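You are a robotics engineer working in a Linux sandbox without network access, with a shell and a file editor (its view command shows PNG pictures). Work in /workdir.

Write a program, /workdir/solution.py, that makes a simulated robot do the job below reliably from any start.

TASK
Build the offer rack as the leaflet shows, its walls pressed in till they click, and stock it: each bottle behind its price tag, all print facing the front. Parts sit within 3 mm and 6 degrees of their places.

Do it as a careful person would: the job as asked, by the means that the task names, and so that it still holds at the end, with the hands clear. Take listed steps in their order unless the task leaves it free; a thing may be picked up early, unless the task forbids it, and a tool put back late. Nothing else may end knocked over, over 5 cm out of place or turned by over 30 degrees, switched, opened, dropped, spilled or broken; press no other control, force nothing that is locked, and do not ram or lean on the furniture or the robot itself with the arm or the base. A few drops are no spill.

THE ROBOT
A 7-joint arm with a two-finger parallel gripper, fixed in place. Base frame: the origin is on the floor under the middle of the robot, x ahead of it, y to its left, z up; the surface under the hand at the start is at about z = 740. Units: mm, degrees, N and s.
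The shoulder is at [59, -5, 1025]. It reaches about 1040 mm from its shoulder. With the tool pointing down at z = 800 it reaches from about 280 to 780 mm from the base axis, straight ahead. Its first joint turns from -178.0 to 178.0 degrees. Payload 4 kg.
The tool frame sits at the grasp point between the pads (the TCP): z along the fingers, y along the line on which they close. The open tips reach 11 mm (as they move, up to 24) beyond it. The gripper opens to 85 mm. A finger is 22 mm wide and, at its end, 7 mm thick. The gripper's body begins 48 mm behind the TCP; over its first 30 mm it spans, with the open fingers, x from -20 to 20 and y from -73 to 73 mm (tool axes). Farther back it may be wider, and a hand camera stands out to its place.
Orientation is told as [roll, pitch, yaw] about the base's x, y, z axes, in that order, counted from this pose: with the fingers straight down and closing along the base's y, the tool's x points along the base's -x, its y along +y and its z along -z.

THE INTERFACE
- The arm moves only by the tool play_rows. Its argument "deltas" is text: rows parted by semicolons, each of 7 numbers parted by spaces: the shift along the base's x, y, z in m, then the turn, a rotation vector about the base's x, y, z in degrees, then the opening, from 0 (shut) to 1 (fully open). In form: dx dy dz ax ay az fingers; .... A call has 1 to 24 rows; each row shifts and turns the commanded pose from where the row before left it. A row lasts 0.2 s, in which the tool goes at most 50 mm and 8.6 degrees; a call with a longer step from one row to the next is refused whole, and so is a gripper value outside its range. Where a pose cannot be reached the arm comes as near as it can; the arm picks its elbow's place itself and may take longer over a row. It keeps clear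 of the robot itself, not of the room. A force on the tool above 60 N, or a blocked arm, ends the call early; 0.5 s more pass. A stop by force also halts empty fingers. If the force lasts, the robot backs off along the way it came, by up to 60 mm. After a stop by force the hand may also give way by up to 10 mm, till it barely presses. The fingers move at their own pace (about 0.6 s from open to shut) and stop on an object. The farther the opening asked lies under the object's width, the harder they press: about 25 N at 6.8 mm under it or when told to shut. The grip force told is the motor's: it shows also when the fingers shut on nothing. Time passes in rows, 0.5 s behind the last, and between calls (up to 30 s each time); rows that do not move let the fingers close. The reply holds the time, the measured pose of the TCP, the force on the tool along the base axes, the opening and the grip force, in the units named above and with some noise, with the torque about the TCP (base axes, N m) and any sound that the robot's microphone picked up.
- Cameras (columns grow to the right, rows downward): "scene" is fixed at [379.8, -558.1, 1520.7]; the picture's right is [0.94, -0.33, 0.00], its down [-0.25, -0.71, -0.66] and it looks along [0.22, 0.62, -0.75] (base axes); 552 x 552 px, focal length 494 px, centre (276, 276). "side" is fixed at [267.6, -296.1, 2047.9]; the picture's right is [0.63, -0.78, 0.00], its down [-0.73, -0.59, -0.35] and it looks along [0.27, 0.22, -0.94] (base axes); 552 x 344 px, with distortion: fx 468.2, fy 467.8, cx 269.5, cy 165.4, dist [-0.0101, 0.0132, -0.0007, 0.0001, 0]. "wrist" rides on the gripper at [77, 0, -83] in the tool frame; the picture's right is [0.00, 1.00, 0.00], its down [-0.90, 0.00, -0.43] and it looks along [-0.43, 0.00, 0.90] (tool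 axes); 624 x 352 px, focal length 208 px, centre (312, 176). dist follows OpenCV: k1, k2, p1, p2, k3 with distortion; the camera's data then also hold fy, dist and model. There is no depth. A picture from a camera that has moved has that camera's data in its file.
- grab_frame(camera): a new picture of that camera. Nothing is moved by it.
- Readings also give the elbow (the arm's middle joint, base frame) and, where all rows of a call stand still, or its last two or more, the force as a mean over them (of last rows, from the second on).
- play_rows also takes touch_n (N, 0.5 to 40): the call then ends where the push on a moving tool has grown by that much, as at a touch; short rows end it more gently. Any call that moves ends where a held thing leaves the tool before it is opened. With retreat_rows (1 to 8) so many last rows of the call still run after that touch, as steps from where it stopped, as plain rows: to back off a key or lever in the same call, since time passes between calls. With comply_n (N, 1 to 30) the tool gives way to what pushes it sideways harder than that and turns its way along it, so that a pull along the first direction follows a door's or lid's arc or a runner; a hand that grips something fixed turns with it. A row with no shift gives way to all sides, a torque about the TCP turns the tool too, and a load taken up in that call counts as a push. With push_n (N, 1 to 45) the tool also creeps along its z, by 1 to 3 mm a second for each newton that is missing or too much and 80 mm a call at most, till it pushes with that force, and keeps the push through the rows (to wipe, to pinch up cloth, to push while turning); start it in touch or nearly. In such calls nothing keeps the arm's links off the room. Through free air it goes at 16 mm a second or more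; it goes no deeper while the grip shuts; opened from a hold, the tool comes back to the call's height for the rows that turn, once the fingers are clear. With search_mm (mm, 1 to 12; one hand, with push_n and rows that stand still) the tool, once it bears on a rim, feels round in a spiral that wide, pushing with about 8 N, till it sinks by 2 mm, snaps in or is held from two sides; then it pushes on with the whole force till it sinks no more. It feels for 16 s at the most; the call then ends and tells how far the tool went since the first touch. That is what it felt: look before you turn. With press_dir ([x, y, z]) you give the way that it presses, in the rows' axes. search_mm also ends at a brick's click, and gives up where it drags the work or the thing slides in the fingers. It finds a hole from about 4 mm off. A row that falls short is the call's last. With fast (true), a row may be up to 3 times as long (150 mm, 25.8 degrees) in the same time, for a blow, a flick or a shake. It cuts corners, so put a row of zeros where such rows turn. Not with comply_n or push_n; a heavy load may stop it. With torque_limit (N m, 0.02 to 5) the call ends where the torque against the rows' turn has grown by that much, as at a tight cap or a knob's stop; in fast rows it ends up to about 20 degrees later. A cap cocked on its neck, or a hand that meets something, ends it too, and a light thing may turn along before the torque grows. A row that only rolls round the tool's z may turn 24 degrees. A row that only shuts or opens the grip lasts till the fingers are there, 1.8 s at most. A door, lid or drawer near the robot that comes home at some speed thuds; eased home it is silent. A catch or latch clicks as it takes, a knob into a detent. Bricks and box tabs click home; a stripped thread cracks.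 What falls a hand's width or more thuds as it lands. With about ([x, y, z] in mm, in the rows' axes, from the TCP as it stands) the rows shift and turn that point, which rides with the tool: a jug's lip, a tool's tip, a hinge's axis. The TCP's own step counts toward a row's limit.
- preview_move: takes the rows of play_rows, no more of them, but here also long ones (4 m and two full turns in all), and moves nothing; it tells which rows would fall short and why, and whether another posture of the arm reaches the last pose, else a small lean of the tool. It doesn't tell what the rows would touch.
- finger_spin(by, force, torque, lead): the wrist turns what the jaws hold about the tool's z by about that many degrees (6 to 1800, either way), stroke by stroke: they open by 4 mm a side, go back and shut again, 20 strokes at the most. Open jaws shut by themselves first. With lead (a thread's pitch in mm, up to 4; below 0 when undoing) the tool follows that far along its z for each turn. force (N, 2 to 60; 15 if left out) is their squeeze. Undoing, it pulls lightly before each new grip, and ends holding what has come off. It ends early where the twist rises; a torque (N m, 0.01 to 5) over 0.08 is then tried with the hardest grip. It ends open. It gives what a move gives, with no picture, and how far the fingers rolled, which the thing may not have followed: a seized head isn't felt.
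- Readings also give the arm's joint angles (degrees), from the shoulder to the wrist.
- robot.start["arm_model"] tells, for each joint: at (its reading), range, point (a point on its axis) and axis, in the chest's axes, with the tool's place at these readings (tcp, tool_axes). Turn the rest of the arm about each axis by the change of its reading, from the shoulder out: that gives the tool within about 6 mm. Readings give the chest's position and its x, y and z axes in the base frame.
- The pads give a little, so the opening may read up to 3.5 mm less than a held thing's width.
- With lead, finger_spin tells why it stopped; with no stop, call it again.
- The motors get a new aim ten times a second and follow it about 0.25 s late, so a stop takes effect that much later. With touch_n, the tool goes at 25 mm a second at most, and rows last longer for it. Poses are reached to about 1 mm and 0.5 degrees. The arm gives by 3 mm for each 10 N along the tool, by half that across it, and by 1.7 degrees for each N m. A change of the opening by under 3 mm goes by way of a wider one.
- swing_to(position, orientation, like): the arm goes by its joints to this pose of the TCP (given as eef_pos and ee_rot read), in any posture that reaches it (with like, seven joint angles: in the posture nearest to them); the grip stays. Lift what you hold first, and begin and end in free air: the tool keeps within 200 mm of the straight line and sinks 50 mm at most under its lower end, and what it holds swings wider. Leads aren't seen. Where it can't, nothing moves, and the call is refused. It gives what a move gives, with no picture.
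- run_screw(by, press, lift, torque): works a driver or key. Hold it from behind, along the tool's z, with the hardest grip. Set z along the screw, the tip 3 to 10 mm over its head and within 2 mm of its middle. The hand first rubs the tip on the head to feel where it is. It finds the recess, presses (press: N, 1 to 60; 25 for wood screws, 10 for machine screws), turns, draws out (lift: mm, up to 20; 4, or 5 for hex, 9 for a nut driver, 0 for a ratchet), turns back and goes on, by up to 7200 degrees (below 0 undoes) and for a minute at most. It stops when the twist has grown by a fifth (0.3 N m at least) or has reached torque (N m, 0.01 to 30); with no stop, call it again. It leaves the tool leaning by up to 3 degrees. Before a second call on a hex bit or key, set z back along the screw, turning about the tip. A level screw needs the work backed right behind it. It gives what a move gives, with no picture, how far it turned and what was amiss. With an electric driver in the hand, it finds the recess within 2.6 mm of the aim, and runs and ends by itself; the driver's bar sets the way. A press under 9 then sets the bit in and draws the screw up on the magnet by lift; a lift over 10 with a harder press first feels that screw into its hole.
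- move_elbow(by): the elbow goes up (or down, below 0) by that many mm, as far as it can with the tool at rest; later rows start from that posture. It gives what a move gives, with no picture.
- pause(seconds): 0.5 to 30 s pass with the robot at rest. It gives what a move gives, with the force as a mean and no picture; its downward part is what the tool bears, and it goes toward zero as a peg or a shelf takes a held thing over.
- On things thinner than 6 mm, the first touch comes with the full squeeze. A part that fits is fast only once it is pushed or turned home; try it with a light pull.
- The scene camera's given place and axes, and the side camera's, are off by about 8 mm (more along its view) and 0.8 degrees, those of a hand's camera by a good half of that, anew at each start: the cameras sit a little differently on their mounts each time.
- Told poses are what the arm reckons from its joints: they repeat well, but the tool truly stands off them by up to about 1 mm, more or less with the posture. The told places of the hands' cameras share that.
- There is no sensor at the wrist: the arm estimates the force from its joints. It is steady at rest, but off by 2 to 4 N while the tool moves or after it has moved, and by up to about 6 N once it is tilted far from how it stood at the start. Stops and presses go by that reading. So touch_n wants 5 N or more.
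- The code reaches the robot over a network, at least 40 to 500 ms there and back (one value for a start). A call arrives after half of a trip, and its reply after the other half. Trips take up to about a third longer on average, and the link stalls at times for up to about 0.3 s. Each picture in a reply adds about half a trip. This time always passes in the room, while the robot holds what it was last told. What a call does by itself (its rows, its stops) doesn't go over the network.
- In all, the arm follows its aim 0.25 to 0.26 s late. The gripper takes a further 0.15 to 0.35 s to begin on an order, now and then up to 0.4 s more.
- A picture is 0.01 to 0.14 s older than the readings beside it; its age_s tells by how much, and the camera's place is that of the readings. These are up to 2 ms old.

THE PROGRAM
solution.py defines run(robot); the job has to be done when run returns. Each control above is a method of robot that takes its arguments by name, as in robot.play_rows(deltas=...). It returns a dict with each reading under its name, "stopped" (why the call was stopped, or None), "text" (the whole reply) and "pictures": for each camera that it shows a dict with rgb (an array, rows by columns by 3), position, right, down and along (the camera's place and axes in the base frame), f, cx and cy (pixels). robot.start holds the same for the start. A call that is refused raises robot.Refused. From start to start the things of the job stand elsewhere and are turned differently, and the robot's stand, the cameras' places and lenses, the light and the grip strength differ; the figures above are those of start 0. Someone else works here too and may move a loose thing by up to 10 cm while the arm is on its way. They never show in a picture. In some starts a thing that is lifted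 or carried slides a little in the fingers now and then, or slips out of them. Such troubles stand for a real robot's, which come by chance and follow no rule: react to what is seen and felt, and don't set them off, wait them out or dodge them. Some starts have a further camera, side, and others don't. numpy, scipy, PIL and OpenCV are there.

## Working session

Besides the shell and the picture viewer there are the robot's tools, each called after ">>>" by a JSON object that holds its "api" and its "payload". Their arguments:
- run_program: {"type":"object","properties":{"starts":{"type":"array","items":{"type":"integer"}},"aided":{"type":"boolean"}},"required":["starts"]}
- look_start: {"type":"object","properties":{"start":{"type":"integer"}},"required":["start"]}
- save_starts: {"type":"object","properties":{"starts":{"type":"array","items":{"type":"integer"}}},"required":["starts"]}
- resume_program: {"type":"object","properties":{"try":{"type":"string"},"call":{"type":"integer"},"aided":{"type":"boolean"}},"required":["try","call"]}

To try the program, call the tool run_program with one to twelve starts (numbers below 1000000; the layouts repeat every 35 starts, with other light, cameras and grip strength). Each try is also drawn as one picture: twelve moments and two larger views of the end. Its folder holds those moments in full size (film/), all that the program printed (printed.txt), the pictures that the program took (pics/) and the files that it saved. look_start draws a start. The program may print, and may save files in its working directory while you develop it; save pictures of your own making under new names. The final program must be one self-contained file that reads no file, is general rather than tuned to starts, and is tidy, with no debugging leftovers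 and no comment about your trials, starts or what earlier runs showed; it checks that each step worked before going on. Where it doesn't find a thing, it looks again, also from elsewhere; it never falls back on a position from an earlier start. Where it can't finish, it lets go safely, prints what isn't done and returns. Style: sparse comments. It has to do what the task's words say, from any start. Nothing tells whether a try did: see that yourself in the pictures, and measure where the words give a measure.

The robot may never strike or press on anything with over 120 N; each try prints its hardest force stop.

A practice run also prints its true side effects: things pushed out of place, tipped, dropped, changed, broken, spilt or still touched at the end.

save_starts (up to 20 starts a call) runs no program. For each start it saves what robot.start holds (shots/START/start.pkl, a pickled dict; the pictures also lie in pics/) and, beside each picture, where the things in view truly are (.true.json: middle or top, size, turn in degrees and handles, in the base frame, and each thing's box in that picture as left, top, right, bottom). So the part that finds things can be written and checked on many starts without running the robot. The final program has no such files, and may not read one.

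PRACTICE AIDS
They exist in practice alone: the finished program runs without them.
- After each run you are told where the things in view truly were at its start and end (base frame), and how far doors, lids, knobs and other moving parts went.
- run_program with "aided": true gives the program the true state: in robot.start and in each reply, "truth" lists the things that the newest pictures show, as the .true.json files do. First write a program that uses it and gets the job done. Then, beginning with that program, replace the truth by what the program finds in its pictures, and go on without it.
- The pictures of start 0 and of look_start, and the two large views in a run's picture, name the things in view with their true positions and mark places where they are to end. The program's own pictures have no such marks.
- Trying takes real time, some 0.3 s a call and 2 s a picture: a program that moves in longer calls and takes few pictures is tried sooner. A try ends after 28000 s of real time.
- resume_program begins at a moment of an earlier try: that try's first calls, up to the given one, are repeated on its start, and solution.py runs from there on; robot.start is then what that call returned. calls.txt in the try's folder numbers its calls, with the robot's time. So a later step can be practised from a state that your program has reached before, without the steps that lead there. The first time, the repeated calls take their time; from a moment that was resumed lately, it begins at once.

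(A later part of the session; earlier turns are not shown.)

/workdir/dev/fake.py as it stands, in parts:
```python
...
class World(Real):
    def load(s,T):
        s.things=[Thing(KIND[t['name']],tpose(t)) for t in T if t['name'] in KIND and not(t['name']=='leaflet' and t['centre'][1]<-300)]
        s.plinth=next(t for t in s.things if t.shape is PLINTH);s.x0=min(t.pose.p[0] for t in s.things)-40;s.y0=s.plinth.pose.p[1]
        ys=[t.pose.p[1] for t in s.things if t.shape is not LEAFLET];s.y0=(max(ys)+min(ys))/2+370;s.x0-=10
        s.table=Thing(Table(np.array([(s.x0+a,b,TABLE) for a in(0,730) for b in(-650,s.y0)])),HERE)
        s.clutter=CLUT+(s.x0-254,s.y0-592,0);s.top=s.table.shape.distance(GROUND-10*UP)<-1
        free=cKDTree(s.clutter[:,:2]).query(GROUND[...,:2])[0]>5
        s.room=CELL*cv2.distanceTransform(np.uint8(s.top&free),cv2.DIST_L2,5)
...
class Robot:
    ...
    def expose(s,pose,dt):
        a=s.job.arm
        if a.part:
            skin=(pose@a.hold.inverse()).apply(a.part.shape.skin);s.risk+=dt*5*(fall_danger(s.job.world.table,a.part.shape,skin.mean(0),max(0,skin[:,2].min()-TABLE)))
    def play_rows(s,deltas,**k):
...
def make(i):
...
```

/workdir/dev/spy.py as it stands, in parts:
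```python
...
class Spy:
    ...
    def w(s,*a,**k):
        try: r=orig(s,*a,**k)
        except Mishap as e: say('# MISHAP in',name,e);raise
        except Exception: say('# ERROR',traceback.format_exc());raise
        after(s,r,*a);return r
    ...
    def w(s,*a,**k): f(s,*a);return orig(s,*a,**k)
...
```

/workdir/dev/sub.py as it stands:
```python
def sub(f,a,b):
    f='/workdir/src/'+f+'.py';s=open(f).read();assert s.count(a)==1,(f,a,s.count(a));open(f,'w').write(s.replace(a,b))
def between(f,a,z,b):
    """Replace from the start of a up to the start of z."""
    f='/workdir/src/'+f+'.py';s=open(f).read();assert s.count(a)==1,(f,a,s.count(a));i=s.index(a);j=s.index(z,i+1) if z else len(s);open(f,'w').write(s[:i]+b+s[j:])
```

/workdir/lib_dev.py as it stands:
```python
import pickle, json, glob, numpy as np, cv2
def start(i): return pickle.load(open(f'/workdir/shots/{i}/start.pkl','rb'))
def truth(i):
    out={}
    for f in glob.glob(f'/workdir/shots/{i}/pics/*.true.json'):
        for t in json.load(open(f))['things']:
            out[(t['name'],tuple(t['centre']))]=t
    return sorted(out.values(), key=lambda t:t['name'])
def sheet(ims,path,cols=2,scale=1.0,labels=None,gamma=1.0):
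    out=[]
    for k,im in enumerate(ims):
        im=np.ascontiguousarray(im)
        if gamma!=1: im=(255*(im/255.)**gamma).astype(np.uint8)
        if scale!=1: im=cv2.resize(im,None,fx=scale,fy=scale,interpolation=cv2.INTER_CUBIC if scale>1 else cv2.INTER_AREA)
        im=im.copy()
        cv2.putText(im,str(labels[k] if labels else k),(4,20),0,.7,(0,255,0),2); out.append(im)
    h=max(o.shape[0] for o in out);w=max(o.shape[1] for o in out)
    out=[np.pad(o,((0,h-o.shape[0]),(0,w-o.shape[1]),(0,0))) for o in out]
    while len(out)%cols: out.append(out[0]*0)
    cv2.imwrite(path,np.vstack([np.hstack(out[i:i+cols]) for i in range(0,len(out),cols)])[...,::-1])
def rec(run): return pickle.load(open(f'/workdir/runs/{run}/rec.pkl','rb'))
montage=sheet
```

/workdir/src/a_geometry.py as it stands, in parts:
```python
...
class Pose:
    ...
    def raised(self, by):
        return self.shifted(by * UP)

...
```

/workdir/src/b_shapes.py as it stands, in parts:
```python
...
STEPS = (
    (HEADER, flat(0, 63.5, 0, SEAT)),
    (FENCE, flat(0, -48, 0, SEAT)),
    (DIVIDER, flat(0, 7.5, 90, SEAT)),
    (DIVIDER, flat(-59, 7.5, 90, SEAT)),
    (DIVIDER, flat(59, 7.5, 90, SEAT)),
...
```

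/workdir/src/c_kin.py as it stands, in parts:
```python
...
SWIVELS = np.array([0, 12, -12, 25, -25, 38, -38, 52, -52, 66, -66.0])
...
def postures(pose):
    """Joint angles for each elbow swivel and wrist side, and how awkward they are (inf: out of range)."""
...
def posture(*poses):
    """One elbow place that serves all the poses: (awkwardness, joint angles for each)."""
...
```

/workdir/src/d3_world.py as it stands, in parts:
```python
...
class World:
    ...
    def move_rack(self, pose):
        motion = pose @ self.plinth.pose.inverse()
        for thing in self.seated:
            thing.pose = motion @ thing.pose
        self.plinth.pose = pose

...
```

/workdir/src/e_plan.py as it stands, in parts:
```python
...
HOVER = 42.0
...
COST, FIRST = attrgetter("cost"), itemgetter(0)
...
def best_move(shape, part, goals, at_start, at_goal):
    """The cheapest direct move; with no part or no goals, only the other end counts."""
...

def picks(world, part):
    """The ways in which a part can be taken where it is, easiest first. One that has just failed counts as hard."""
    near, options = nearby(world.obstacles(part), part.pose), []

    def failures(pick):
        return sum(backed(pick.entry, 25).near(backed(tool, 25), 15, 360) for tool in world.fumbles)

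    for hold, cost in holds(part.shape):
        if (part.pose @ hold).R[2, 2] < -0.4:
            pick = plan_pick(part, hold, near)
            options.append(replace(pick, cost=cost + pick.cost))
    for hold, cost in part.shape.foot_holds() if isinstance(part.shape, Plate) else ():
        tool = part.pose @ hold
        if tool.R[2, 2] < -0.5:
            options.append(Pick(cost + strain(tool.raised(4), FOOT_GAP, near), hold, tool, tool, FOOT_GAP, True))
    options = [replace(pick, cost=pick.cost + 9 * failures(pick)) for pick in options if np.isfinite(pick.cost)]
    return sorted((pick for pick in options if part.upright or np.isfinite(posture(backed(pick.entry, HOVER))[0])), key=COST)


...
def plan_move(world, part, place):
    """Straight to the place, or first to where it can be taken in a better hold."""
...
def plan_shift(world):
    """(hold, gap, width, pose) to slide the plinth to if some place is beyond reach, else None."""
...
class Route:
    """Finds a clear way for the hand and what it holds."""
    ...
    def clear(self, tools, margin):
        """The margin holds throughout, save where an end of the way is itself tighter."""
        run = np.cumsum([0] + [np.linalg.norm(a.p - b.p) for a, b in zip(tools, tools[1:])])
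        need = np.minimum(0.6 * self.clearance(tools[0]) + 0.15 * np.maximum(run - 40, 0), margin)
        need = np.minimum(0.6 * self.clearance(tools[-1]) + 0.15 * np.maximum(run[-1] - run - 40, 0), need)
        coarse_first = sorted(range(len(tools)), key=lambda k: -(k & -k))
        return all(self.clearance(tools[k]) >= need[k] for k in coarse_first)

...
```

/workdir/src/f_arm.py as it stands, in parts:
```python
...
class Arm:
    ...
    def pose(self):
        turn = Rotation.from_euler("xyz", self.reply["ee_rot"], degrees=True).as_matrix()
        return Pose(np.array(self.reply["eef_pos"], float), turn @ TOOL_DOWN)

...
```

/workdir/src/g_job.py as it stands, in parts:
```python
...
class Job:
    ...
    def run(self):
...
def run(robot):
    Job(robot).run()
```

```bash
cd /workdir && python3 /tmp/e.py && sed -i 's/s.risk+=dt\*5\*(fall_danger(s.job.world.table,a.part.shape,skin.mean(0),max(0,skin\[:,2\].min()-TABLE)))/h=max(0,skin[:,2].min()-TABLE);s.risk+=dt*5*(h\/42+25*np.exp(min(-s.job.world.table.shape.inland(skin.mean(0))\/(55+.1*h if isinstance(a.part.shape,Bottle) else 18+.2*h),.7)))/' dev/fake.py && grep -c fall_danger dev/fake.py; export OMP_NUM_THREADS=1; python3 dev/fake.py 0 4 > /tmp/a.txt 2>&1 & python3 dev/fake.py 21 13 33 >/tmp/b.txt 2>&1; wait; cat /tmp/a.txt /tmp/b.txt
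```

```text
0
The rack is built and stocked.
0 seated 11 t 807 pics 78 bad 0 risk 3679 cpu 124 ['SWING iron b 1065', 'SWING iron b 1065', 'SWING iron b 1021']
The rack is built and stocked.
4 seated 11 t 789 pics 78 bad 0 risk 1512 cpu 103 ['SWING lutein 1098']
The rack is built and stocked.
21 seated 11 t 801 pics 78 bad 0 risk 1811 cpu 149 ['divide pick 4', 'SWING divide 1053']
The rack is built and stocked.
13 seated 11 t 784 pics 78 bad 0 risk 1637 cpu 104 ['SWING lutein 1135']
The rack is built and stocked.
33 seated 11 t 755 pics 78 bad 0 risk 2640 cpu 138 ['SWING divide 1014']
```

```bash
cd /workdir && cat > /tmp/t3.py <<'E'
import sys;sys.argv=sys.argv[:1]+sys.argv[1:];exec(open('/workdir/dev/fake.py').read().split("if __name__")[0])
np.set_printoptions(suppress=True,precision=1,linewidth=200)
i,upto=int(sys.argv[1]),int(sys.argv[2])
job,r=make(i);w=job.world;w.load(w.T)
if (s:=plan_shift(w)): w.move_rack(s[3])
for shape,place in STEPS[:upto]:
    t=next(t for t in w.loose if t.shape is shape);t.place=place;t.pose=w.plinth.pose@place
shape,place=STEPS[upto]
oc=Route.carry
def carry(s,a,qa,b,qb):
    t0=time.time();res=oc(s,a,qa,b,qb)
    k=len(SWIVELS)*int(qa[5]<0)
    print('  lean',round(a.lean),qa.round(),qb.round(),'awk',postures(a)[1][k].round(1),postures(b)[1][k].round(1),'risk',round(res[0],1),'top',res[1] and round(max(p.p[2] for p in res[1])),f'{time.time()-t0:.1f}s')
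    return res
Route.carry=carry
for part in [t for t in w.loose if t.shape is shape]:
    print(part.pose.p);m=plan_move(w,part,place);print(m.cost)
E
python3 /tmp/t3.py 0 7; python3 /tmp/t3.py 33 4;  python3 /tmp/t3.py 13 9
```

```text
[ 536. -152.  740.]
  lean 30 [ -9.  28.  25. 121. -78.  28. -77.] [-17.  16. -41. 122.  56.  30. 104.] awk 0.8 0.3 risk 371.0 top 1070 1.5s
  lean 30 [ -9.  28.  25. 121. -78.  28. 103.] [-17.  16. -41. 122.  56.  30. -76.] awk 0.8 0.3 risk 390.1 top 1073 1.5s
3.231567019420511
[ 732. -123.  740.]
  lean 30 [   9.   46.   35.   88.  -55.   31. -136.] [-17.  16. -41. 122.  56.  30. 104.] awk inf 0.3 risk inf top None 0.1s
  lean 30 [  9.  46.  35.  88. -55.  31.  44.] [-17.  16. -41. 122.  56.  30. -76.] awk 0.4 0.3 risk 258.5 top 1070 1.9s
3.185574839367617
[474. 503. 740.]
  lean 8 [ 46.  64.   0.  40.  -7.  81. -53.] [  7.  22. -30. 124.  29.  34. 123.] awk 0.0 0.0 risk 194.4 top 1001 2.2s
  lean 8 [ 55.  54.  -0.  62.   8.  61. 113.] [  7.  22. -30. 124.  29.  34. 123.] awk 0.0 0.0 risk 181.9 top 1001 1.7s
  lean 24 [ 64.  51.   0.  74.  30.  52. -90.] [  13.   18.  -36.  139.   76.   28. -114.] awk 0.0 1.2 risk 232.0 top 1024 1.8s
1.6460776141280251
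[490. -39. 740.]
  lean 30 [  34.   28.   56.  136. -100.   29.  -77.] [ 44.  26.  -0. 101.  38.  50.  82.] awk inf 0.0 risk inf top None 0.1s
  lean 30 [  34.   28.   56.  136. -100.   29.  103.] [ 44.  26.  -0. 101.  38.  50. -98.] awk inf 0.0 risk inf top None 0.1s
5.999740603705737
[583.  71. 740.]
  lean 30 [ 10.  64.  -0.  38.   4. 107.   8.] [ 42.  22.   0. 108.  41.  39.  95.] awk 0.4 0.0 risk 183.8 top 945 2.0s
  lean 30 [  18.   66.   27.   38.  -16.  108. -162.] [ 42.  22.   0. 108.  41.  39. -85.] awk 3.3 0.0 risk 173.7 top 945 2.0s
6.095839771535138
```

```bash
cd /workdir && cat dev/p2.py; python3 dev/p2.py 012 013 014 015 016 017 018 019 2>&1 | sort -k3,3 | cut -c1-170
```

```text
"""How far dropped parts travel, by the height of the fall."""
exec(open('/workdir/dev/vc.py').read())
import glob,re
rows=[]
for d in sorted(x for a in sys.argv[1:] for x in glob.glob(f'/workdir/runs/{a}*')):
    if not os.path.exists(d+'/rec2.pkl'): continue
    run=os.path.basename(d);L=open(d+'/log.txt').read().split('\n');REC=pickle.load(open(d+'/rec2.pkl','rb'))
    def tool(k):
        while 'eef_pos' not in REC[k][1]: k-=1
        r=REC[k][1];return Pose(np.array(r['eef_pos']),Rotation.from_euler('xyz',r['ee_rot'],degrees=True).as_matrix()@TOOL_DOWN)
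    def seen(ks,shape):
        return list({tuple(t['centre']):t for k in ks if 0<k<len(REC) and REC[k][0]=='grab_frame' for t in REC[k][1].get('truth',[]) if KIND.get(t['name']) is shape}.values())
    for i,l in enumerate(L):
        if l.startswith('# took'): k0=int(L[i-1].split()[0])
        m=re.match(r'# MISHAP in advance the (.*) slipped',l)
        if m:
            shape=NAMED[m[1]];k=int(L[i-1].split()[0]) if L[i-1][0]!='#' else None
            if k is None: continue
            pre=seen(range(k0-8,k0),shape);a=tool(k0)
            if not pre: continue
            t0=min(pre,key=lambda t:np.linalg.norm(t['centre']-a.p));loc=a.local(np.array(t0['centre']))
            at_=tool(k);dm=re.search(r'row (\d+) of (\d+)',L[i-2]) if 'DROP' in L[i-2] else None
            if dm: b=tool(k-1);at_=b.stepped(b.step_to(at_)*min(1,(int(dm[1])+2)/min(24,int(dm[2]))))
            c=at_.apply(loc);known=[t['centre'] for t in seen(range(k0-400,k0),shape) if t is not t0 and np.linalg.norm(np.subtract(t['centre'],t0['centre']))>5]
            post=[t for t in seen(range(k,k+22),shape) if all(np.linalg.norm(np.subtract(t['centre'],o))>4 for o in known)]
            t1=min(post,key=lambda t:np.linalg.norm((t['centre']-c)[:2]),default=None)
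            h=c[2]-shape.height/2-TABLE
            rows.append((shape.name,round(h),round(np.linalg.norm((t1['centre']-c)[:2])) if t1 else -1,t1 and t1['tilt'],t1 and t1['centre'][2]-740,'S' if dm else 'N',round(at_.lean),run))
for r in sorted(rows,key=lambda r:('bottle' in r[0],r[1])): print(*r,sep=' | ')
divider | 107 | 89 | 95 | 4.0 | S | 20 | 015_start108
divider | 108 | 9 | 0 | 28.0 | S | 8 | 015_start113
divider | 112 | 75 | 95 | 4.0 | S | 8 | 015_start108
divider | 113 | 108 | 95 | 4.0 | N | 69 | 017_start121
divider | 117 | 88 | 0 | 28.0 | S | 7 | 019_start147
divider | 147 | 706 | 95 | -736.0 | S | 4 | 018_start167
divider | 149 | 5 | 0 | 28.0 | S | 4 | 017_start129
divider | 156 | 25 | 0 | 28.0 | S | 8 | 015_start109
divider | 157 | 61 | 0 | 28.0 | S | 8 | 015_start108
divider | 18 | 1 | 0 | 28.0 | S | 16 | 015_start110
divider | 18 | 1 | 0 | 28.0 | S | 8 | 015_start109
divider | 21 | 1 | 0 | 28.0 | S | 8 | 018_start162
divider | 23 | 1 | 0 | 28.0 | S | 16 | 018_start144
divider | 23 | 1 | 0 | 28.0 | S | 8 | 018_start141
divider | 271 | 106 | 95 | 4.0 | S | 16 | 015_start109
divider | 279 | 109 | 62 | 18.0 | N | 8 | 018_start140
divider | 284 | 23 | 95 | 4.0 | N | 5 | 015_start108
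divider | 42 | 1 | 0 | 28.0 | N | 8 | 013_start105
divider | 42 | 1 | 0 | 28.0 | N | 8 | 017_start121
divider | 42 | 33 | 95 | 4.0 | N | 8 | 013_start104
divider | 42 | 35 | 0 | 28.0 | S | 8 | 018_start144
divider | 42 | 58 | 95 | 4.0 | N | 16 | 017_start121
divider | 43 | 27 | 0 | 28.0 | N | 13 | 016_start133
divider | 43 | 47 | 95 | 4.0 | S | 16 | 019_start149
divider | 43 | 68 | 95 | 4.0 | N | 17 | 019_start146
divider | 44 | 56 | 95 | 4.0 | S | 7 | 017_start130
divider | 44 | 73 | 95 | 4.0 | S | 16 | 017_start128
divider | 45 | 10 | 0 | 28.0 | N | 7 | 018_start141
divider | 46 | 2 | 0 | 28.0 | S | 16 | 017_start128
divider | 47 | 125 | 95 | -736.0 | S | 62 | 018_start142
divider | 47 | 39 | 95 | 4.0 | N | 10 | 018_start144
divider | 47 | 50 | 95 | 4.0 | S | 4 | 018_start140
divider | 49 | 18 | 0 | 28.0 | N | 8 | 018_start167
divider | 49 | 33 | 95 | 4.0 | S | 15 | 017_start121
divider | 49 | 37 | 95 | 4.0 | S | 7 | 017_start126
divider | 49 | 63 | 95 | 4.0 | S | 14 | 018_start163
divider | 50 | 49 | 95 | 4.0 | N | 8 | 016_start117
divider | 50 | 60 | 95 | 4.0 | N | 8 | 018_start141
divider | 51 | 55 | 95 | 4.0 | N | 15 | 016_start120
divider | 63 | 11 | 95 | 4.0 | N | 7 | 018_start141
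divider | 73 | 16 | 0 | 41.0 | S | 8 | 019_start149
divider | 83 | 15 | 60 | 48.0 | S | 5 | 017_start135
divider | 89 | 57 | 95 | 4.0 | S | 2 | 017_start126
divider | 91 | 76 | 95 | 4.0 | S | 42 | 018_start141
iron price tag | 156 | 84 | 0 | 18.0 | S | 8 | 015_start113
iron price tag | 157 | 87 | 100 | 5.0 | S | 8 | 015_start109
iron price tag | 21 | 1 | 0 | 18.0 | S | 0 | 018_start143
iron price tag | 21 | 1 | 0 | 18.0 | S | 8 | 017_start127
iron price tag | 23 | 32 | 100 | 5.0 | S | 0 | 018_start143
iron price tag | 232 | 623 | 0 | -722.0 | S | 8 | 015_start112
iron price tag | 42 | 3 | 0 | 18.0 | N | 0 | 016_start133
iron price tag | 42 | 67 | 100 | 5.0 | N | 7 | 017_start121
iron price tag | 48 | 32 | 100 | 5.0 | S | 7 | 017_start135
iron price tag | 56 | 32 | 100 | 5.0 | S | 3 | 017_start135
lutein price tag | 14 | 0 | 0 | 18.0 | S | 8 | 017_start134
lutein price tag | 21 | 1 | 0 | 18.0 | S | 8 | 018_start144
lutein price tag | 40 | 39 | 100 | 5.0 | N | 13 | 017_start127
lutein price tag | 42 | 7 | 0 | 18.0 | N | 8 | 015_start110
lutein price tag | 45 | 34 | 0 | 18.0 | N | 6 | 017_start121
lutein price tag | 46 | 28 | 100 | 5.0 | S | 22 | 019_start142
lutein price tag | 47 | 72 | 0 | 18.0 | S | 7 | 019_start142
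lutein price tag | 50 | 30 | 0 | 18.0 | S | 8 | 017_start126
lutein price tag | 52 | 14 | 0 | 18.0 | S | 7 | 019_start148
lutein price tag | 67 | 53 | 100 | 5.0 | S | 4 | 019_start148
front fence | 106 | 3 | 0 | 107.0 | S | 8 | 017_start132
front fence | 117 | 74 | 89 | 14.0 | N | 83 | 017_start129
front fence | 14 | 0 | 0 | 22.0 | S | 16 | 019_start149
front fence | 14 | 3 | 0 | 22.0 | S | 0 | 018_start162
front fence | 156 | 65 | 61 | 16.0 | S | 30 | 015_start112
front fence | 18 | 1 | 0 | 22.0 | S | 0 | 017_start121
front fence | 18 | 1 | 0 | 22.0 | S | 0 | 017_start131
front fence | 18 | 2 | 0 | 22.0 | S | 0 | 019_start140
front fence | 18 | 2 | 0 | 22.0 | S | 40 | 015_start113
front fence | 21 | 21 | 98 | 4.0 | S | 8 | 017_start132
front fence | 23 | 1 | 0 | 22.0 | S | 0 | 019_start146
front fence | 24 | 0 | 0 | 22.0 | S | 0 | 017_start121
front fence | 34 | 8 | 16 | 37.0 | S | 19 | 019_start163
front fence | 38 | 42 | 98 | 4.0 | N | 23 | 017_start129
front fence | 43 | 0 | 0 | 22.0 | N | 16 | 016_start120
front fence | 45 | 19 | 0 | 22.0 | S | 0 | 017_start121
front fence | 45 | 31 | 98 | 4.0 | S | 16 | 019_start149
front fence | 46 | 80 | 0 | 22.0 | S | 0 | 017_start128
front fence | 48 | 11 | 98 | 4.0 | N | 24 | 019_start146
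front fence | 50 | 68 | 19 | 38.0 | S | 0 | 019_start163
front fence | 51 | 21 | 0 | 22.0 | S | 27 | 017_start129
front fence | 53 | 17 | 90 | 24.0 | S | 8 | 019_start146
front fence | 63 | 22 | 92 | 20.0 | S | 8 | 017_start130
front fence | 63 | 75 | 98 | 4.0 | S | 16 | 018_start141
front fence | 65 | 2 | 0 | 44.0 | S | 0 | 017_start130
front fence | 69 | 20 | 0 | 22.0 | S | 16 | 018_start142
front fence | 84 | 49 | 0 | 22.0 | S | 0 | 019_start146
front fence | 93 | 36 | 98 | 4.0 | S | 13 | 019_start146
header board | -56 | 1 | 90 | 22.0 | S | 7 | 015_start107
header board | 103 | 3 | 0 | 179.0 | S | 0 | 015_start114
header board | 156 | 117 | 106 | 27.0 | S | 32 | 018_start144
header board | 156 | 129 | 93 | 7.0 | S | 18 | 015_start114
header board | 156 | 174 | 92 | 21.0 | S | 0 | 015_start107
header board | 156 | 2 | 77 | 32.0 | N | 20 | 015_start108
header board | 23 | 1 | 0 | 94.0 | S | 24 | 017_start131
header board | 31 | 167 | 95 | 9.0 | S | 39 | 019_start147
header board | 41 | 21 | 0 | 94.0 | S | 0 | 019_start145
header board | 47 | 120 | 93 | 7.0 | S | 8 | 019_start140
header board | 50 | 104 | 90 | 24.0 | S | 15 | 017_start127
iron bottle | 116 | 7 | 0 | 65.0 | S | 30 | 017_start130
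iron bottle | 129 | 35 | 90 | 25.0 | S | 24 | 019_start140
iron bottle | 13 | 1 | 0 | 42.0 | S | 30 | 019_start145
iron bottle | 14 | 1 | 0 | 42.0 | S | 10 | 018_start162
iron bottle | 154 | 97 | 90 | 25.0 | S | 30 | 015_start111
iron bottle | 17 | 2 | 0 | 42.0 | S | 40 | 019_start148
iron bottle | 17 | 62 | 90 | 25.0 | S | 30 | 018_start141
iron bottle | 18 | 71 | 90 | 25.0 | S | 20 | 015_start113
iron bottle | 193 | 45 | 90 | 25.0 | S | 20 | 019_start148
iron bottle | 20 | 83 | 90 | 25.0 | S | 30 | 019_start163
iron bottle | 214 | 206 | 90 | 25.0 | S | 0 | 015_start111
iron bottle | 23 | 130 | 90 | 25.0 | S | 10 | 019_start145
iron bottle | 269 | 87 | 90 | 25.0 | S | 10 | 015_start111
iron bottle | 345 | 810 | 90 | -715.0 | S | 30 | 019_start140
iron bottle | 41 | 140 | 90 | 25.0 | N | 10 | 017_start121
iron bottle | 41 | 70 | 90 | 25.0 | N | 0 | 016_start116
iron bottle | 45 | 137 | 90 | 24.0 | S | 30 | 019_start163
iron bottle | 45 | 53 | 90 | 25.0 | N | 33 | 019_start145
iron bottle | 45 | 87 | 89 | 24.0 | S | 10 | 017_start129
iron bottle | 46 | 28 | 0 | 42.0 | N | 25 | 018_start141
iron bottle | 5 | 22 | 89 | 24.0 | S | 18 | 019_start145
iron bottle | 80 | 56 | 90 | 25.0 | S | 0 | 017_start126
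lutein bottle | 121 | 48 | 90 | 25.0 | N | 30 | 013_start105
lutein bottle | 155 | 39 | 0 | 149.0 | S | 20 | 017_start134
lutein bottle | 156 | 132 | 90 | 25.0 | S | 20 | 017_start134
lutein bottle | 20 | 61 | 90 | 25.0 | S | 10 | 018_start163
lutein bottle | 20 | 67 | 90 | 25.0 | S | 20 | 017_start134
lutein bottle | 41 | 17 | 0 | 42.0 | N | 30 | 016_start120
lutein bottle | 41 | 274 | 90 | 25.0 | N | 30 | 013_start105
lutein bottle | 41 | 71 | 90 | 25.0 | S | 30 | 017_start131
lutein bottle | 45 | 101 | 90 | 25.0 | N | 10 | 017_start121
lutein bottle | 45 | 36 | 0 | 42.0 | S | 8 | 017_start129
lutein bottle | 46 | 8 | 0 | 42.0 | S | 9 | 019_start142
```

```bash
cd /workdir && cat > /tmp/e.py <<'E'
exec(open('/workdir/dev/sub.py').read())
between('e_plan','def safest_move(','def picks(','''def low_move(world, part, goals, at_start, at_goal):
    """The easiest direct move, or one nearly as easy if only that lets the part be carried low."""
    moves = []
    for _ in range(6):
        moves.append(move := best_move(part.shape, part, goals, at_start, at_goal, moves))
        if move.cost >= moves[0].cost + 4:
            break
        start, goal = move.pick.closing, move.goal @ move.pick.hold
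        lifted, waiting = start.raised(HOVER), waiting_pose(world, part.shape, goal)
        route = Route(world, part.shape.width, part, move.pick.hold)
        if route.carry(lifted, posture(lifted, start)[1][0], waiting, posture(waiting, goal)[1][0]):
            return move
    return moves[0]


''')
sub('e_plan','safest_move(world, part, goals','low_move(world, part, goals')
sub('e_plan','''"""The risk and the poses of a low way for the held part, with the wrist turning early or late."""''','''"""A low way for the held part, with the wrist turning early or late; or None."""''')
sub('e_plan','''self.skim(spine, awkward) for spine in spines), key=FIRST)''','''self.skim(spine, awkward) for spine in spines), key=FIRST)[1]''')
sub('f_arm','''goal, qs[0])[1]:''','''goal, qs[0]):''')
E
python3 /tmp/e.py; cat > /tmp/t4.py <<'E'
import sys;exec(open('/workdir/dev/fake.py').read().split("if __name__")[0])
np.set_printoptions(suppress=True,precision=1,linewidth=200)
osk=Route.skim
def skim(s,spine,awk):
    res=osk(s,spine,awk);LOG.append(round(res[0],0));return res
Route.skim=skim;LOG=[]
oc=Route.carry
def carry(s,a,qa,b,qb):
    LOG.clear();t0=time.time();res=oc(s,a,qa,b,qb)
    k=len(SWIVELS)*int(qa[5]<0);who=traceback.extract_stack()[-2].name
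    if not res or 'ottle' in s.part.shape.name: print(who,s.part.shape.name[:6],'lean',round(a.lean),a.p.round(),qa.round(),qb.round(),'awk',postures(a)[1][k].round(1),postures(b)[1][k].round(1),LOG,'top',res and round(max(p.p[2] for p in res)),f'{time.time()-t0:.1f}s')
    return res
Route.carry=carry
for i in sys.argv[1:]:
    job,r=make(int(i));job.run();print(i,job.notes,r.risk)
E
export OMP_NUM_THREADS=1; python3 /tmp/t4.py 0 4 > /tmp/a.txt 2>&1 & python3 /tmp/t4.py 21 13 >/tmp/b.txt 2>&1; wait; cat /tmp/a.txt /tmp/b.txt
```

```text
low_move iron b lean 30 [ 530. -153.  871.] [ -9.  28.  25. 121. -78.  28. -77.] [-17.  16. -41. 122.  56.  30. 104.] awk 0.8 0.3 [np.float64(411.0), np.float64(402.0), np.float64(371.0)] top 1070 1.4s
low_move iron b lean 30 [ 726. -122.  871.] [   9.   46.   35.   88.  -55.   31. -136.] [-17.  16. -41. 122.  56.  30. 104.] awk inf 0.3 [inf, inf, inf] top None 0.1s
low_move iron b lean 30 [ 726. -122.  871.] [  9.  46.  35.  88. -55.  31.  44.] [-17.  16. -41. 122.  56.  30. -76.] awk 0.4 0.3 [np.float64(263.0), np.float64(267.0), np.float64(259.0)] top 1070 1.7s
low_move iron b lean 30 [ 726. -122.  871.] [   9.   46.   35.   88.  -55.   31. -136.] [-17.  16. -41. 122.  56.  30. 104.] awk inf 0.3 [inf, inf, inf] top None 0.1s
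low_move iron b lean 30 [ 726. -122.  871.] [  9.  46.  35.  88. -55.  31.  44.] [-17.  16. -41. 122.  56.  30. -76.] awk 0.4 0.3 [np.float64(263.0), np.float64(267.0), np.float64(259.0)] top 1070 1.7s
travel iron b lean 30 [ 726. -122.  871.] [  9.  46.  35.  88. -55.  31.  44.] [-17.  16. -41. 122.  56.  30. -76.] awk 0.4 0.3 [np.float64(263.0), np.float64(267.0), np.float64(259.0)] top 1070 1.7s
low_move iron b lean 10 [ 534. -152.  872.] [ -20.   31.    0.  101.   -7.   39. -150.] [ 12.  14.   0. 111.   5.  46. 154.] awk 0.0 0.0 [np.float64(195.0), np.float64(204.0), np.float64(229.0)] top 1071 1.3s
low_move iron b lean 10 [ 534. -152.  872.] [ -20.   31.    0.  101.   -7.   39. -150.] [ 12.  14.   0. 111.   5.  46. 154.] awk 0.0 0.0 [np.float64(195.0), np.float64(204.0), np.float64(229.0)] top 1071 1.2s
travel iron b lean 10 [ 534. -152.  872.] [ -20.   31.    0.  101.   -7.   39. -150.] [ 12.  14.  -0. 111.   5.  46. 154.] awk 0.0 0.0 [np.float64(195.0), np.float64(204.0), np.float64(229.0)] top 1071 1.2s
low_move lutein lean 30 [ 602. -261.  871.] [-51.  40. -40. 104.  69.  27. 119.] [-50.  22. -71. 126.  67.  36. 102.] awk inf 0.8 [inf, inf, inf] top None 0.0s
low_move lutein lean 30 [ 602. -261.  871.] [-51.  40. -40. 104.  69.  27. -61.] [-50.  22. -71. 126.  67.  36. -78.] awk 1.4 0.8 [np.float64(128.0), np.float64(129.0), np.float64(133.0)] top 1071 0.6s
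low_move lutein lean 30 [ 623. -184.  871.] [  -3.   47.    0.   77.   35.   60. -107.] [-50.  22. -71. 126.  67.  36. -78.] awk 0.0 0.8 [np.float64(186.0), np.float64(187.0), np.float64(190.0)] top 1071 1.5s
low_move lutein lean 30 [ 623. -184.  871.] [  -3.   47.    0.   77.   35.   60. -107.] [-50.  22. -71. 126.  67.  36. -78.] awk 0.0 0.8 [np.float64(186.0), np.float64(187.0), np.float64(190.0)] top 1071 1.5s
travel lutein lean 30 [ 623. -184.  871.] [  -3.   47.   -0.   77.   35.   60. -107.] [-50.  22. -71. 126.  67.  36. -78.] awk 0.0 0.8 [np.float64(186.0), np.float64(187.0), np.float64(190.0)] top 1071 1.5s
low_move lutein lean 10 [ 606. -262.  872.] [-22.  44.   0.  74.   9.  56. 125.] [  9.  15.  -0. 109.  12.  51. 109.] awk 0.0 0.0 [np.float64(153.0), np.float64(157.0), np.float64(161.0)] top 1071 0.8s
low_move lutein lean 10 [ 606. -262.  872.] [-22.  44.   0.  74.   9.  56. 125.] [  9.  15.  -0. 109.  12.  51. 109.] awk 0.0 0.0 [np.float64(153.0), np.float64(157.0), np.float64(161.0)] top 1071 0.8s
travel lutein lean 10 [ 606. -262.  872.] [-22.  44.  -0.  74.   9.  56. 125.] [  9.  15.   0. 109.  12.  51. 109.] awk 0.0 0.0 [np.float64(153.0), np.float64(157.0), np.float64(161.0)] top 1071 0.8s
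The rack is built and stocked.
0 [] 1980.7204375171143
low_move header lean 32 [543. 583. 954.] [ 38.  66.  -0.  21. -31.  85.  75.] [  49.   46.   -0.   60.   28.   91. -123.] awk 0.6 0.0 [inf, inf, inf] top None 0.1s
low_move header lean 32 [543. 583. 954.] [ 38.  66.  -0.  21. -31.  85.  75.] [  49.   46.   -0.   60.   28.   91. -123.] awk 0.6 0.0 [inf, inf, inf] top None 0.1s
low_move iron b lean 20 [457. 163. 872.] [  8.  24. -29. 122.  52.  30.  97.] [ 28.  61.  -0.  27.  -3. 112.  -8.] awk 0.2 1.7 [np.float64(228.0), np.float64(227.0), np.float64(245.0)] top 959 1.8s
low_move iron b lean 20 [684. 160. 872.] [ 21.  44.   0.  77.  19.  46. 124.] [ 28.  61.  -0.  27.  -3. 112.  -8.] awk 0.0 1.7 [np.float64(89.0), np.float64(89.0), np.float64(111.0)] top 946 1.0s
low_move iron b lean 20 [684. 160. 872.] [ 21.  44.   0.  77.  19.  46. 124.] [ 28.  61.  -0.  27.  -3. 112.  -8.] awk 0.0 1.7 [np.float64(89.0), np.float64(89.0), np.float64(111.0)] top 946 1.0s
travel iron b lean 20 [684. 160. 872.] [ 21.  44.  -0.  77.  19.  46. 124.] [ 28.  61.   0.  27.  -3. 112.  -8.] awk 0.0 1.7 [np.float64(89.0), np.float64(89.0), np.float64(111.0)] top 946 1.0s
low_move iron b lean 10 [459. 164. 872.] [ 29.  26.  -0. 110.  14.  41. 106.] [ 25.  63.  -0.  21.  -6. 104. -36.] awk 0.0 0.7 [np.float64(196.0), np.float64(186.0), np.float64(187.0)] top 958 1.2s
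low_move iron b lean 10 [459. 164. 872.] [ 29.  26.  -0. 110.  14.  41. 106.] [ 25.  63.  -0.  21.  -6. 104. -36.] awk 0.0 0.7 [np.float64(196.0), np.float64(186.0), np.float64(187.0)] top 958 1.2s
travel iron b lean 10 [459. 164. 872.] [ 29.  26.  -0. 110.  14.  41. 106.] [ 25.  63.  -0.  21.  -6. 104. -36.] awk 0.0 0.7 [np.float64(196.0), np.float64(186.0), np.float64(187.0)] top 958 1.3s
low_move lutein lean 20 [476.  83. 872.] [ -2.  32.   0. 103. -24.  54. -56.] [ 33.  62.   0.  25.  -5. 113. -14.] awk 0.0 2.2 [inf, inf, inf] top None 0.8s
low_move lutein lean 20 [476.  83. 872.] [ -2.  32.  -0. 103. -24.  54. 124.] [ 30.  63. -13.  25.   6. 113. 163.] awk 0.0 3.5 [inf, inf, inf] top None 0.8s
low_move lutein lean 20 [580. 109. 872.] [ 22.  34.  -0.  98.  27.  41. 100.] [ 33.  62.   0.  25.  -5. 113. -14.] awk 0.0 2.2 [inf, inf, inf] top None 0.8s
low_move lutein lean 20 [580. 109. 872.] [ 22.  34.  -0.  98.  27.  41. -80.] [ 30.  63. -13.  25.   6. 113. 163.] awk 0.0 3.5 [inf, inf, inf] top None 0.9s
low_move lutein lean 20 [476.  83. 872.] [ -2.  32.   0. 103. -24.  54. -56.] [ 33.  62.   0.  25.  -5. 113. -14.] awk 0.0 2.2 [inf, inf, inf] top None 0.7s
low_move lutein lean 20 [476.  83. 872.] [ -2.  32.  -0. 103. -24.  54. 124.] [ 30.  63. -13.  25.   6. 113. 163.] awk 0.0 3.5 [inf, inf, inf] top None 0.8s
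travel lutein lean 20 [476.  83. 872.] [ -2.  32.   0. 103. -24.  54. -56.] [ 33.  62.   0.  25.  -5. 113. -14.] awk 0.0 2.2 [inf, inf, inf] top None 0.7s
low_move lutein lean 10 [581. 106. 872.] [ -1.  35. -20.  95.  19.  43. 158.] [ 36.  66.  -0.  14.   5. 109.  30.] awk inf 2.2 [inf, inf, inf] top None 0.1s
low_move lutein lean 10 [583. 108. 872.] [  17.   41.    0.   81.   11.   60. -107.] [ 29.  62.   0.  23.  -8. 101. 124.] awk 0.0 0.5 [np.float64(131.0), np.float64(131.0), np.float64(155.0)] top 980 1.1s
low_move lutein lean 10 [581. 106. 872.] [ -1.  35. -20.  95.  19.  43. 158.] [ 36.  66.  -0.  14.   5. 109.  30.] awk inf 2.2 [inf, inf, inf] top None 0.1s
low_move lutein lean 10 [583. 108. 872.] [  17.   41.    0.   81.   11.   60. -107.] [ 29.  62.   0.  23.  -8. 101. 124.] awk 0.0 0.5 [np.float64(131.0), np.float64(131.0), np.float64(155.0)] top 980 1.1s
travel lutein lean 10 [583. 108. 872.] [  17.   41.   -0.   81.   11.   60. -107.] [ 29.  62.   0.  23.  -8. 101. 124.] awk 0.0 0.5 [np.float64(131.0), np.float64(131.0), np.float64(155.0)] top 980 1.1s
The rack is built and stocked.
4 ['SWING lutein 1098'] 1556.118151970458
low_move divide lean 16 [479. 472. 831.] [56. 53.  0. 66. 18. 59. 92.] [  16.   30.   -0.  106.  -23.   38. -102.] awk 0.0 0.0 [inf, inf, inf] top None 1.5s
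low_move divide lean 32 [476. 473. 831.] [  64.   54.    0.   71.   38.   60. -108.] [  6.  31.  -0. 114. -56.  37. 117.] awk 0.0 0.0 [inf, inf, inf] top None 1.8s
low_move divide lean 16 [479. 472. 831.] [56. 53.  0. 66. 18. 59. 92.] [  16.   30.   -0.  106.  -23.   38. -102.] awk 0.0 0.0 [inf, inf, inf] top None 1.5s
low_move divide lean 32 [476. 473. 831.] [  64.   54.    0.   71.   38.   60. -108.] [  6.  31.  -0. 114. -56.  37. 117.] awk 0.0 0.0 [inf, inf, inf] top None 2.0s
low_move divide lean 24 [510. 370. 830.] [ 40.  71.  -0.  28.   1. 105. -47.] [ 10.  35.   0.  97. -22.  44. -98.] awk 0.2 0.0 [inf, inf, inf] top None 0.3s
low_move divide lean 24 [510. 370. 830.] [ 40.  71.  -0.  28.   1. 105. -47.] [ 10.  35.   0.  97. -22.  44. -98.] awk 0.2 0.0 [inf, inf, inf] top None 0.3s
low_move iron b lean 30 [662. 182. 871.] [  30.   59.   -0.   49.   29.   83. -115.] [ 43.  19.  34. 116. -56.  41.  91.] awk 0.0 0.0 [np.float64(431.0), np.float64(450.0), np.float64(463.0)] top 1071 1.9s
low_move iron b lean 30 [748.  37. 871.] [-10.  67.  -0.  32. -30.  87. -77.] [ 43.  19.  34. 116. -56.  41. -89.] awk 0.0 0.0 [np.float64(227.0), np.float64(228.0), np.float64(231.0)] top 1071 1.7s
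low_move iron b lean 30 [662. 182. 871.] [  30.   59.   -0.   49.   29.   83. -115.] [ 43.  19.  34. 116. -56.  41.  91.] awk 0.0 0.0 [np.float64(431.0), np.float64(450.0), np.float64(463.0)] top 1071 1.9s
travel iron b lean 30 [662. 182. 871.] [  30.   59.   -0.   49.   29.   83. -115.] [ 43.  19.  34. 116. -56.  41.  91.] awk 0.0 0.0 [np.float64(431.0), np.float64(450.0), np.float64(463.0)] top 1071 1.9s
low_move iron b lean 10 [747.  41. 872.] [  -1.   60.    0.   41.  -10.   77. -102.] [  22.   18.    0.  106.   -6.   47. -152.] awk 0.0 0.0 [np.float64(156.0), np.float64(157.0), np.float64(163.0)] top 953 1.1s
low_move iron b lean 10 [747.  41. 872.] [  -1.   60.    0.   41.  -10.   77. -102.] [  22.   18.    0.  106.   -6.   47. -152.] awk 0.0 0.0 [np.float64(156.0), np.float64(157.0), np.float64(163.0)] top 953 1.1s
travel iron b lean 10 [747.  41. 872.] [  -1.   60.    0.   41.  -10.   77. -102.] [  22.   18.   -0.  106.   -6.   47. -152.] awk 0.0 0.0 [np.float64(156.0), np.float64(157.0), np.float64(163.0)] top 953 1.1s
low_move lutein lean 30 [530.   9. 871.] [ 38.  31.  51. 128. -94.  26. -88.] [  9.  26.   0. 100. -39.  48. -87.] awk inf 0.0 [inf, inf, inf] top None 0.1s
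low_move lutein lean 30 [530.   9. 871.] [ 38.  31.  51. 128. -94.  26.  92.] [  9.  26.   0. 100. -39.  48.  93.] awk inf 0.0 [inf, inf, inf] top None 0.1s
low_move lutein lean 30 [603.  76. 871.] [-19.  36. -43. 114.  81.  30.  97.] [  9.  26.   0. 100. -39.  48. -87.] awk 1.9 0.0 [np.float64(127.0), np.float64(127.0), np.float64(137.0)] top 947 1.5s
low_move lutein lean 30 [603.  76. 871.] [-19.  36. -43. 114.  81.  30.  97.] [  9.  26.   0. 100. -39.  48. -87.] awk 1.9 0.0 [np.float64(127.0), np.float64(127.0), np.float64(137.0)] top 947 1.5s
travel lutein lean 30 [603.  76. 871.] [-19.  36. -43. 114.  81.  30.  97.] [  9.  26.  -0. 100. -39.  48. -87.] awk 1.9 0.0 [np.float64(127.0), np.float64(127.0), np.float64(137.0)] top 947 1.5s
low_move lutein lean 10 [535.   8. 872.] [  -4.   30.   -0.  103.  -12.   42. -119.] [ 15.  31.   0.  84. -10.  68. -69.] awk 0.0 0.0 [np.float64(55.0), np.float64(55.0), np.float64(55.0)] top 946 0.4s
low_move lutein lean 10 [535.   8. 872.] [  -4.   30.   -0.  103.  -12.   42. -119.] [ 15.  31.   0.  84. -10.  68. -69.] awk 0.0 0.0 [np.float64(55.0), np.float64(55.0), np.float64(55.0)] top 946 0.4s
travel lutein lean 10 [535.   8. 872.] [  -4.   30.   -0.  103.  -12.   42. -119.] [ 15.  31.  -0.  84. -10.  68. -69.] awk 0.0 0.0 [np.float64(55.0), np.float64(55.0), np.float64(55.0)] top 946 0.4s
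The rack is built and stocked.
21 ['divide pick 6'] 1629.897704196744
low_move iron b lean 30 [398.  87. 871.] [-12.  22.  -0. 130. -52.  39. -49.] [46. 32.  0. 90. 36. 55. 85.] awk 0.0 0.0 [np.float64(197.0), np.float64(197.0), np.float64(211.0)] top 954 1.6s
low_move iron b lean 30 [572. -85. 871.] [  1.  29.  24. 117. -76.  25.  95.] [  47.   37.   -0.   81.   33.   67. -105.] awk 1.1 0.0 [np.float64(297.0), np.float64(277.0), np.float64(280.0)] top 1074 2.0s
low_move iron b lean 30 [398.  87. 871.] [-12.  22.  -0. 130. -52.  39. -49.] [46. 32.  0. 90. 36. 55. 85.] awk 0.0 0.0 [np.float64(197.0), np.float64(197.0), np.float64(211.0)] top 954 1.5s
travel iron b lean 30 [398.  87. 871.] [-12.  22.   0. 130. -52.  39. -49.] [46. 32. -0. 90. 36. 55. 85.] awk 0.0 0.0 [np.float64(197.0), np.float64(197.0), np.float64(211.0)] top 954 1.6s
low_move iron b lean 10 [576. -84. 872.] [-35.  38. -40.  97.  34.  46. 155.] [41. 35.  0. 77. 10. 70. 76.] awk inf 0.0 [inf, inf, inf] top None 0.1s
low_move iron b lean 10 [577. -86. 872.] [-15.  38.   0.  87. -12.  55.  91.] [ 37.  28.  -0.  90.   4.  53. -23.] awk 0.0 0.0 [np.float64(121.0), np.float64(126.0), np.float64(131.0)] top 954 1.0s
low_move iron b lean 10 [576. -84. 872.] [-35.  38. -40.  97.  34.  46. 155.] [41. 35.  0. 77. 10. 70. 76.] awk inf 0.0 [inf, inf, inf] top None 0.1s
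low_move iron b lean 10 [577. -86. 872.] [-15.  38.   0.  87. -12.  55.  91.] [ 37.  28.  -0.  90.   4.  53. -23.] awk 0.0 0.0 [np.float64(121.0), np.float64(126.0), np.float64(131.0)] top 954 1.0s
travel iron b lean 10 [577. -86. 872.] [-15.  38.   0.  87. -12.  55.  91.] [ 37.  28.  -0.  90.   4.  53. -23.] awk 0.0 0.0 [np.float64(121.0), np.float64(126.0), np.float64(131.0)] top 954 1.0s
low_move lutein lean 30 [484. -39. 871.] [  34.   28.   56.  136. -100.   29.  -77.] [ 44.  26.  -0. 101.  38.  50.  82.] awk inf 0.0 [inf, inf, inf] top None 0.1s
low_move lutein lean 30 [484. -39. 871.] [  34.   28.   56.  136. -100.   29.  103.] [ 44.  26.  -0. 101.  38.  50. -98.] awk inf 0.0 [inf, inf, inf] top None 0.1s
low_move lutein lean 30 [589.  73. 871.] [ 10.  64.  -0.  38.   4. 107.   8.] [ 42.  22.   0. 108.  41.  39.  95.] awk 0.4 0.0 [np.float64(189.0), np.float64(184.0), np.float64(193.0)] top 945 1.8s
low_move lutein lean 30 [484. -39. 871.] [  34.   28.   56.  136. -100.   29.  -77.] [ 44.  26.  -0. 101.  38.  50.  82.] awk inf 0.0 [inf, inf, inf] top None 0.1s
low_move lutein lean 30 [484. -39. 871.] [  34.   28.   56.  136. -100.   29.  103.] [ 44.  26.  -0. 101.  38.  50. -98.] awk inf 0.0 [inf, inf, inf] top None 0.1s
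travel lutein lean 30 [484. -39. 871.] [  34.   28.   56.  136. -100.   29.  -77.] [ 44.  26.   0. 101.  38.  50.  82.] awk inf 0.0 [inf, inf, inf] top None 0.1s
low_move lutein lean 10 [584.  70. 872.] [  3.  44.  -0.  75.  -8.  68. -42.] [38. 30. -0. 86. 10. 68. 64.] awk 0.0 0.0 [np.float64(99.0), np.float64(106.0), np.float64(114.0)] top 946 0.9s
low_move lutein lean 10 [584.  70. 872.] [  3.  44.  -0.  75.  -8.  68. -42.] [38. 30. -0. 86. 10. 68. 64.] awk 0.0 0.0 [np.float64(99.0), np.float64(106.0), np.float64(114.0)] top 946 0.9s
travel lutein lean 10 [584.  70. 872.] [  3.  44.  -0.  75.  -8.  68. -42.] [38. 30.  0. 86. 10. 68. 64.] awk 0.0 0.0 [np.float64(99.0), np.float64(106.0), np.float64(114.0)] top 946 0.8s
The rack is built and stocked.
13 ['SWING lutein 1135'] 1658.7210795956987
```

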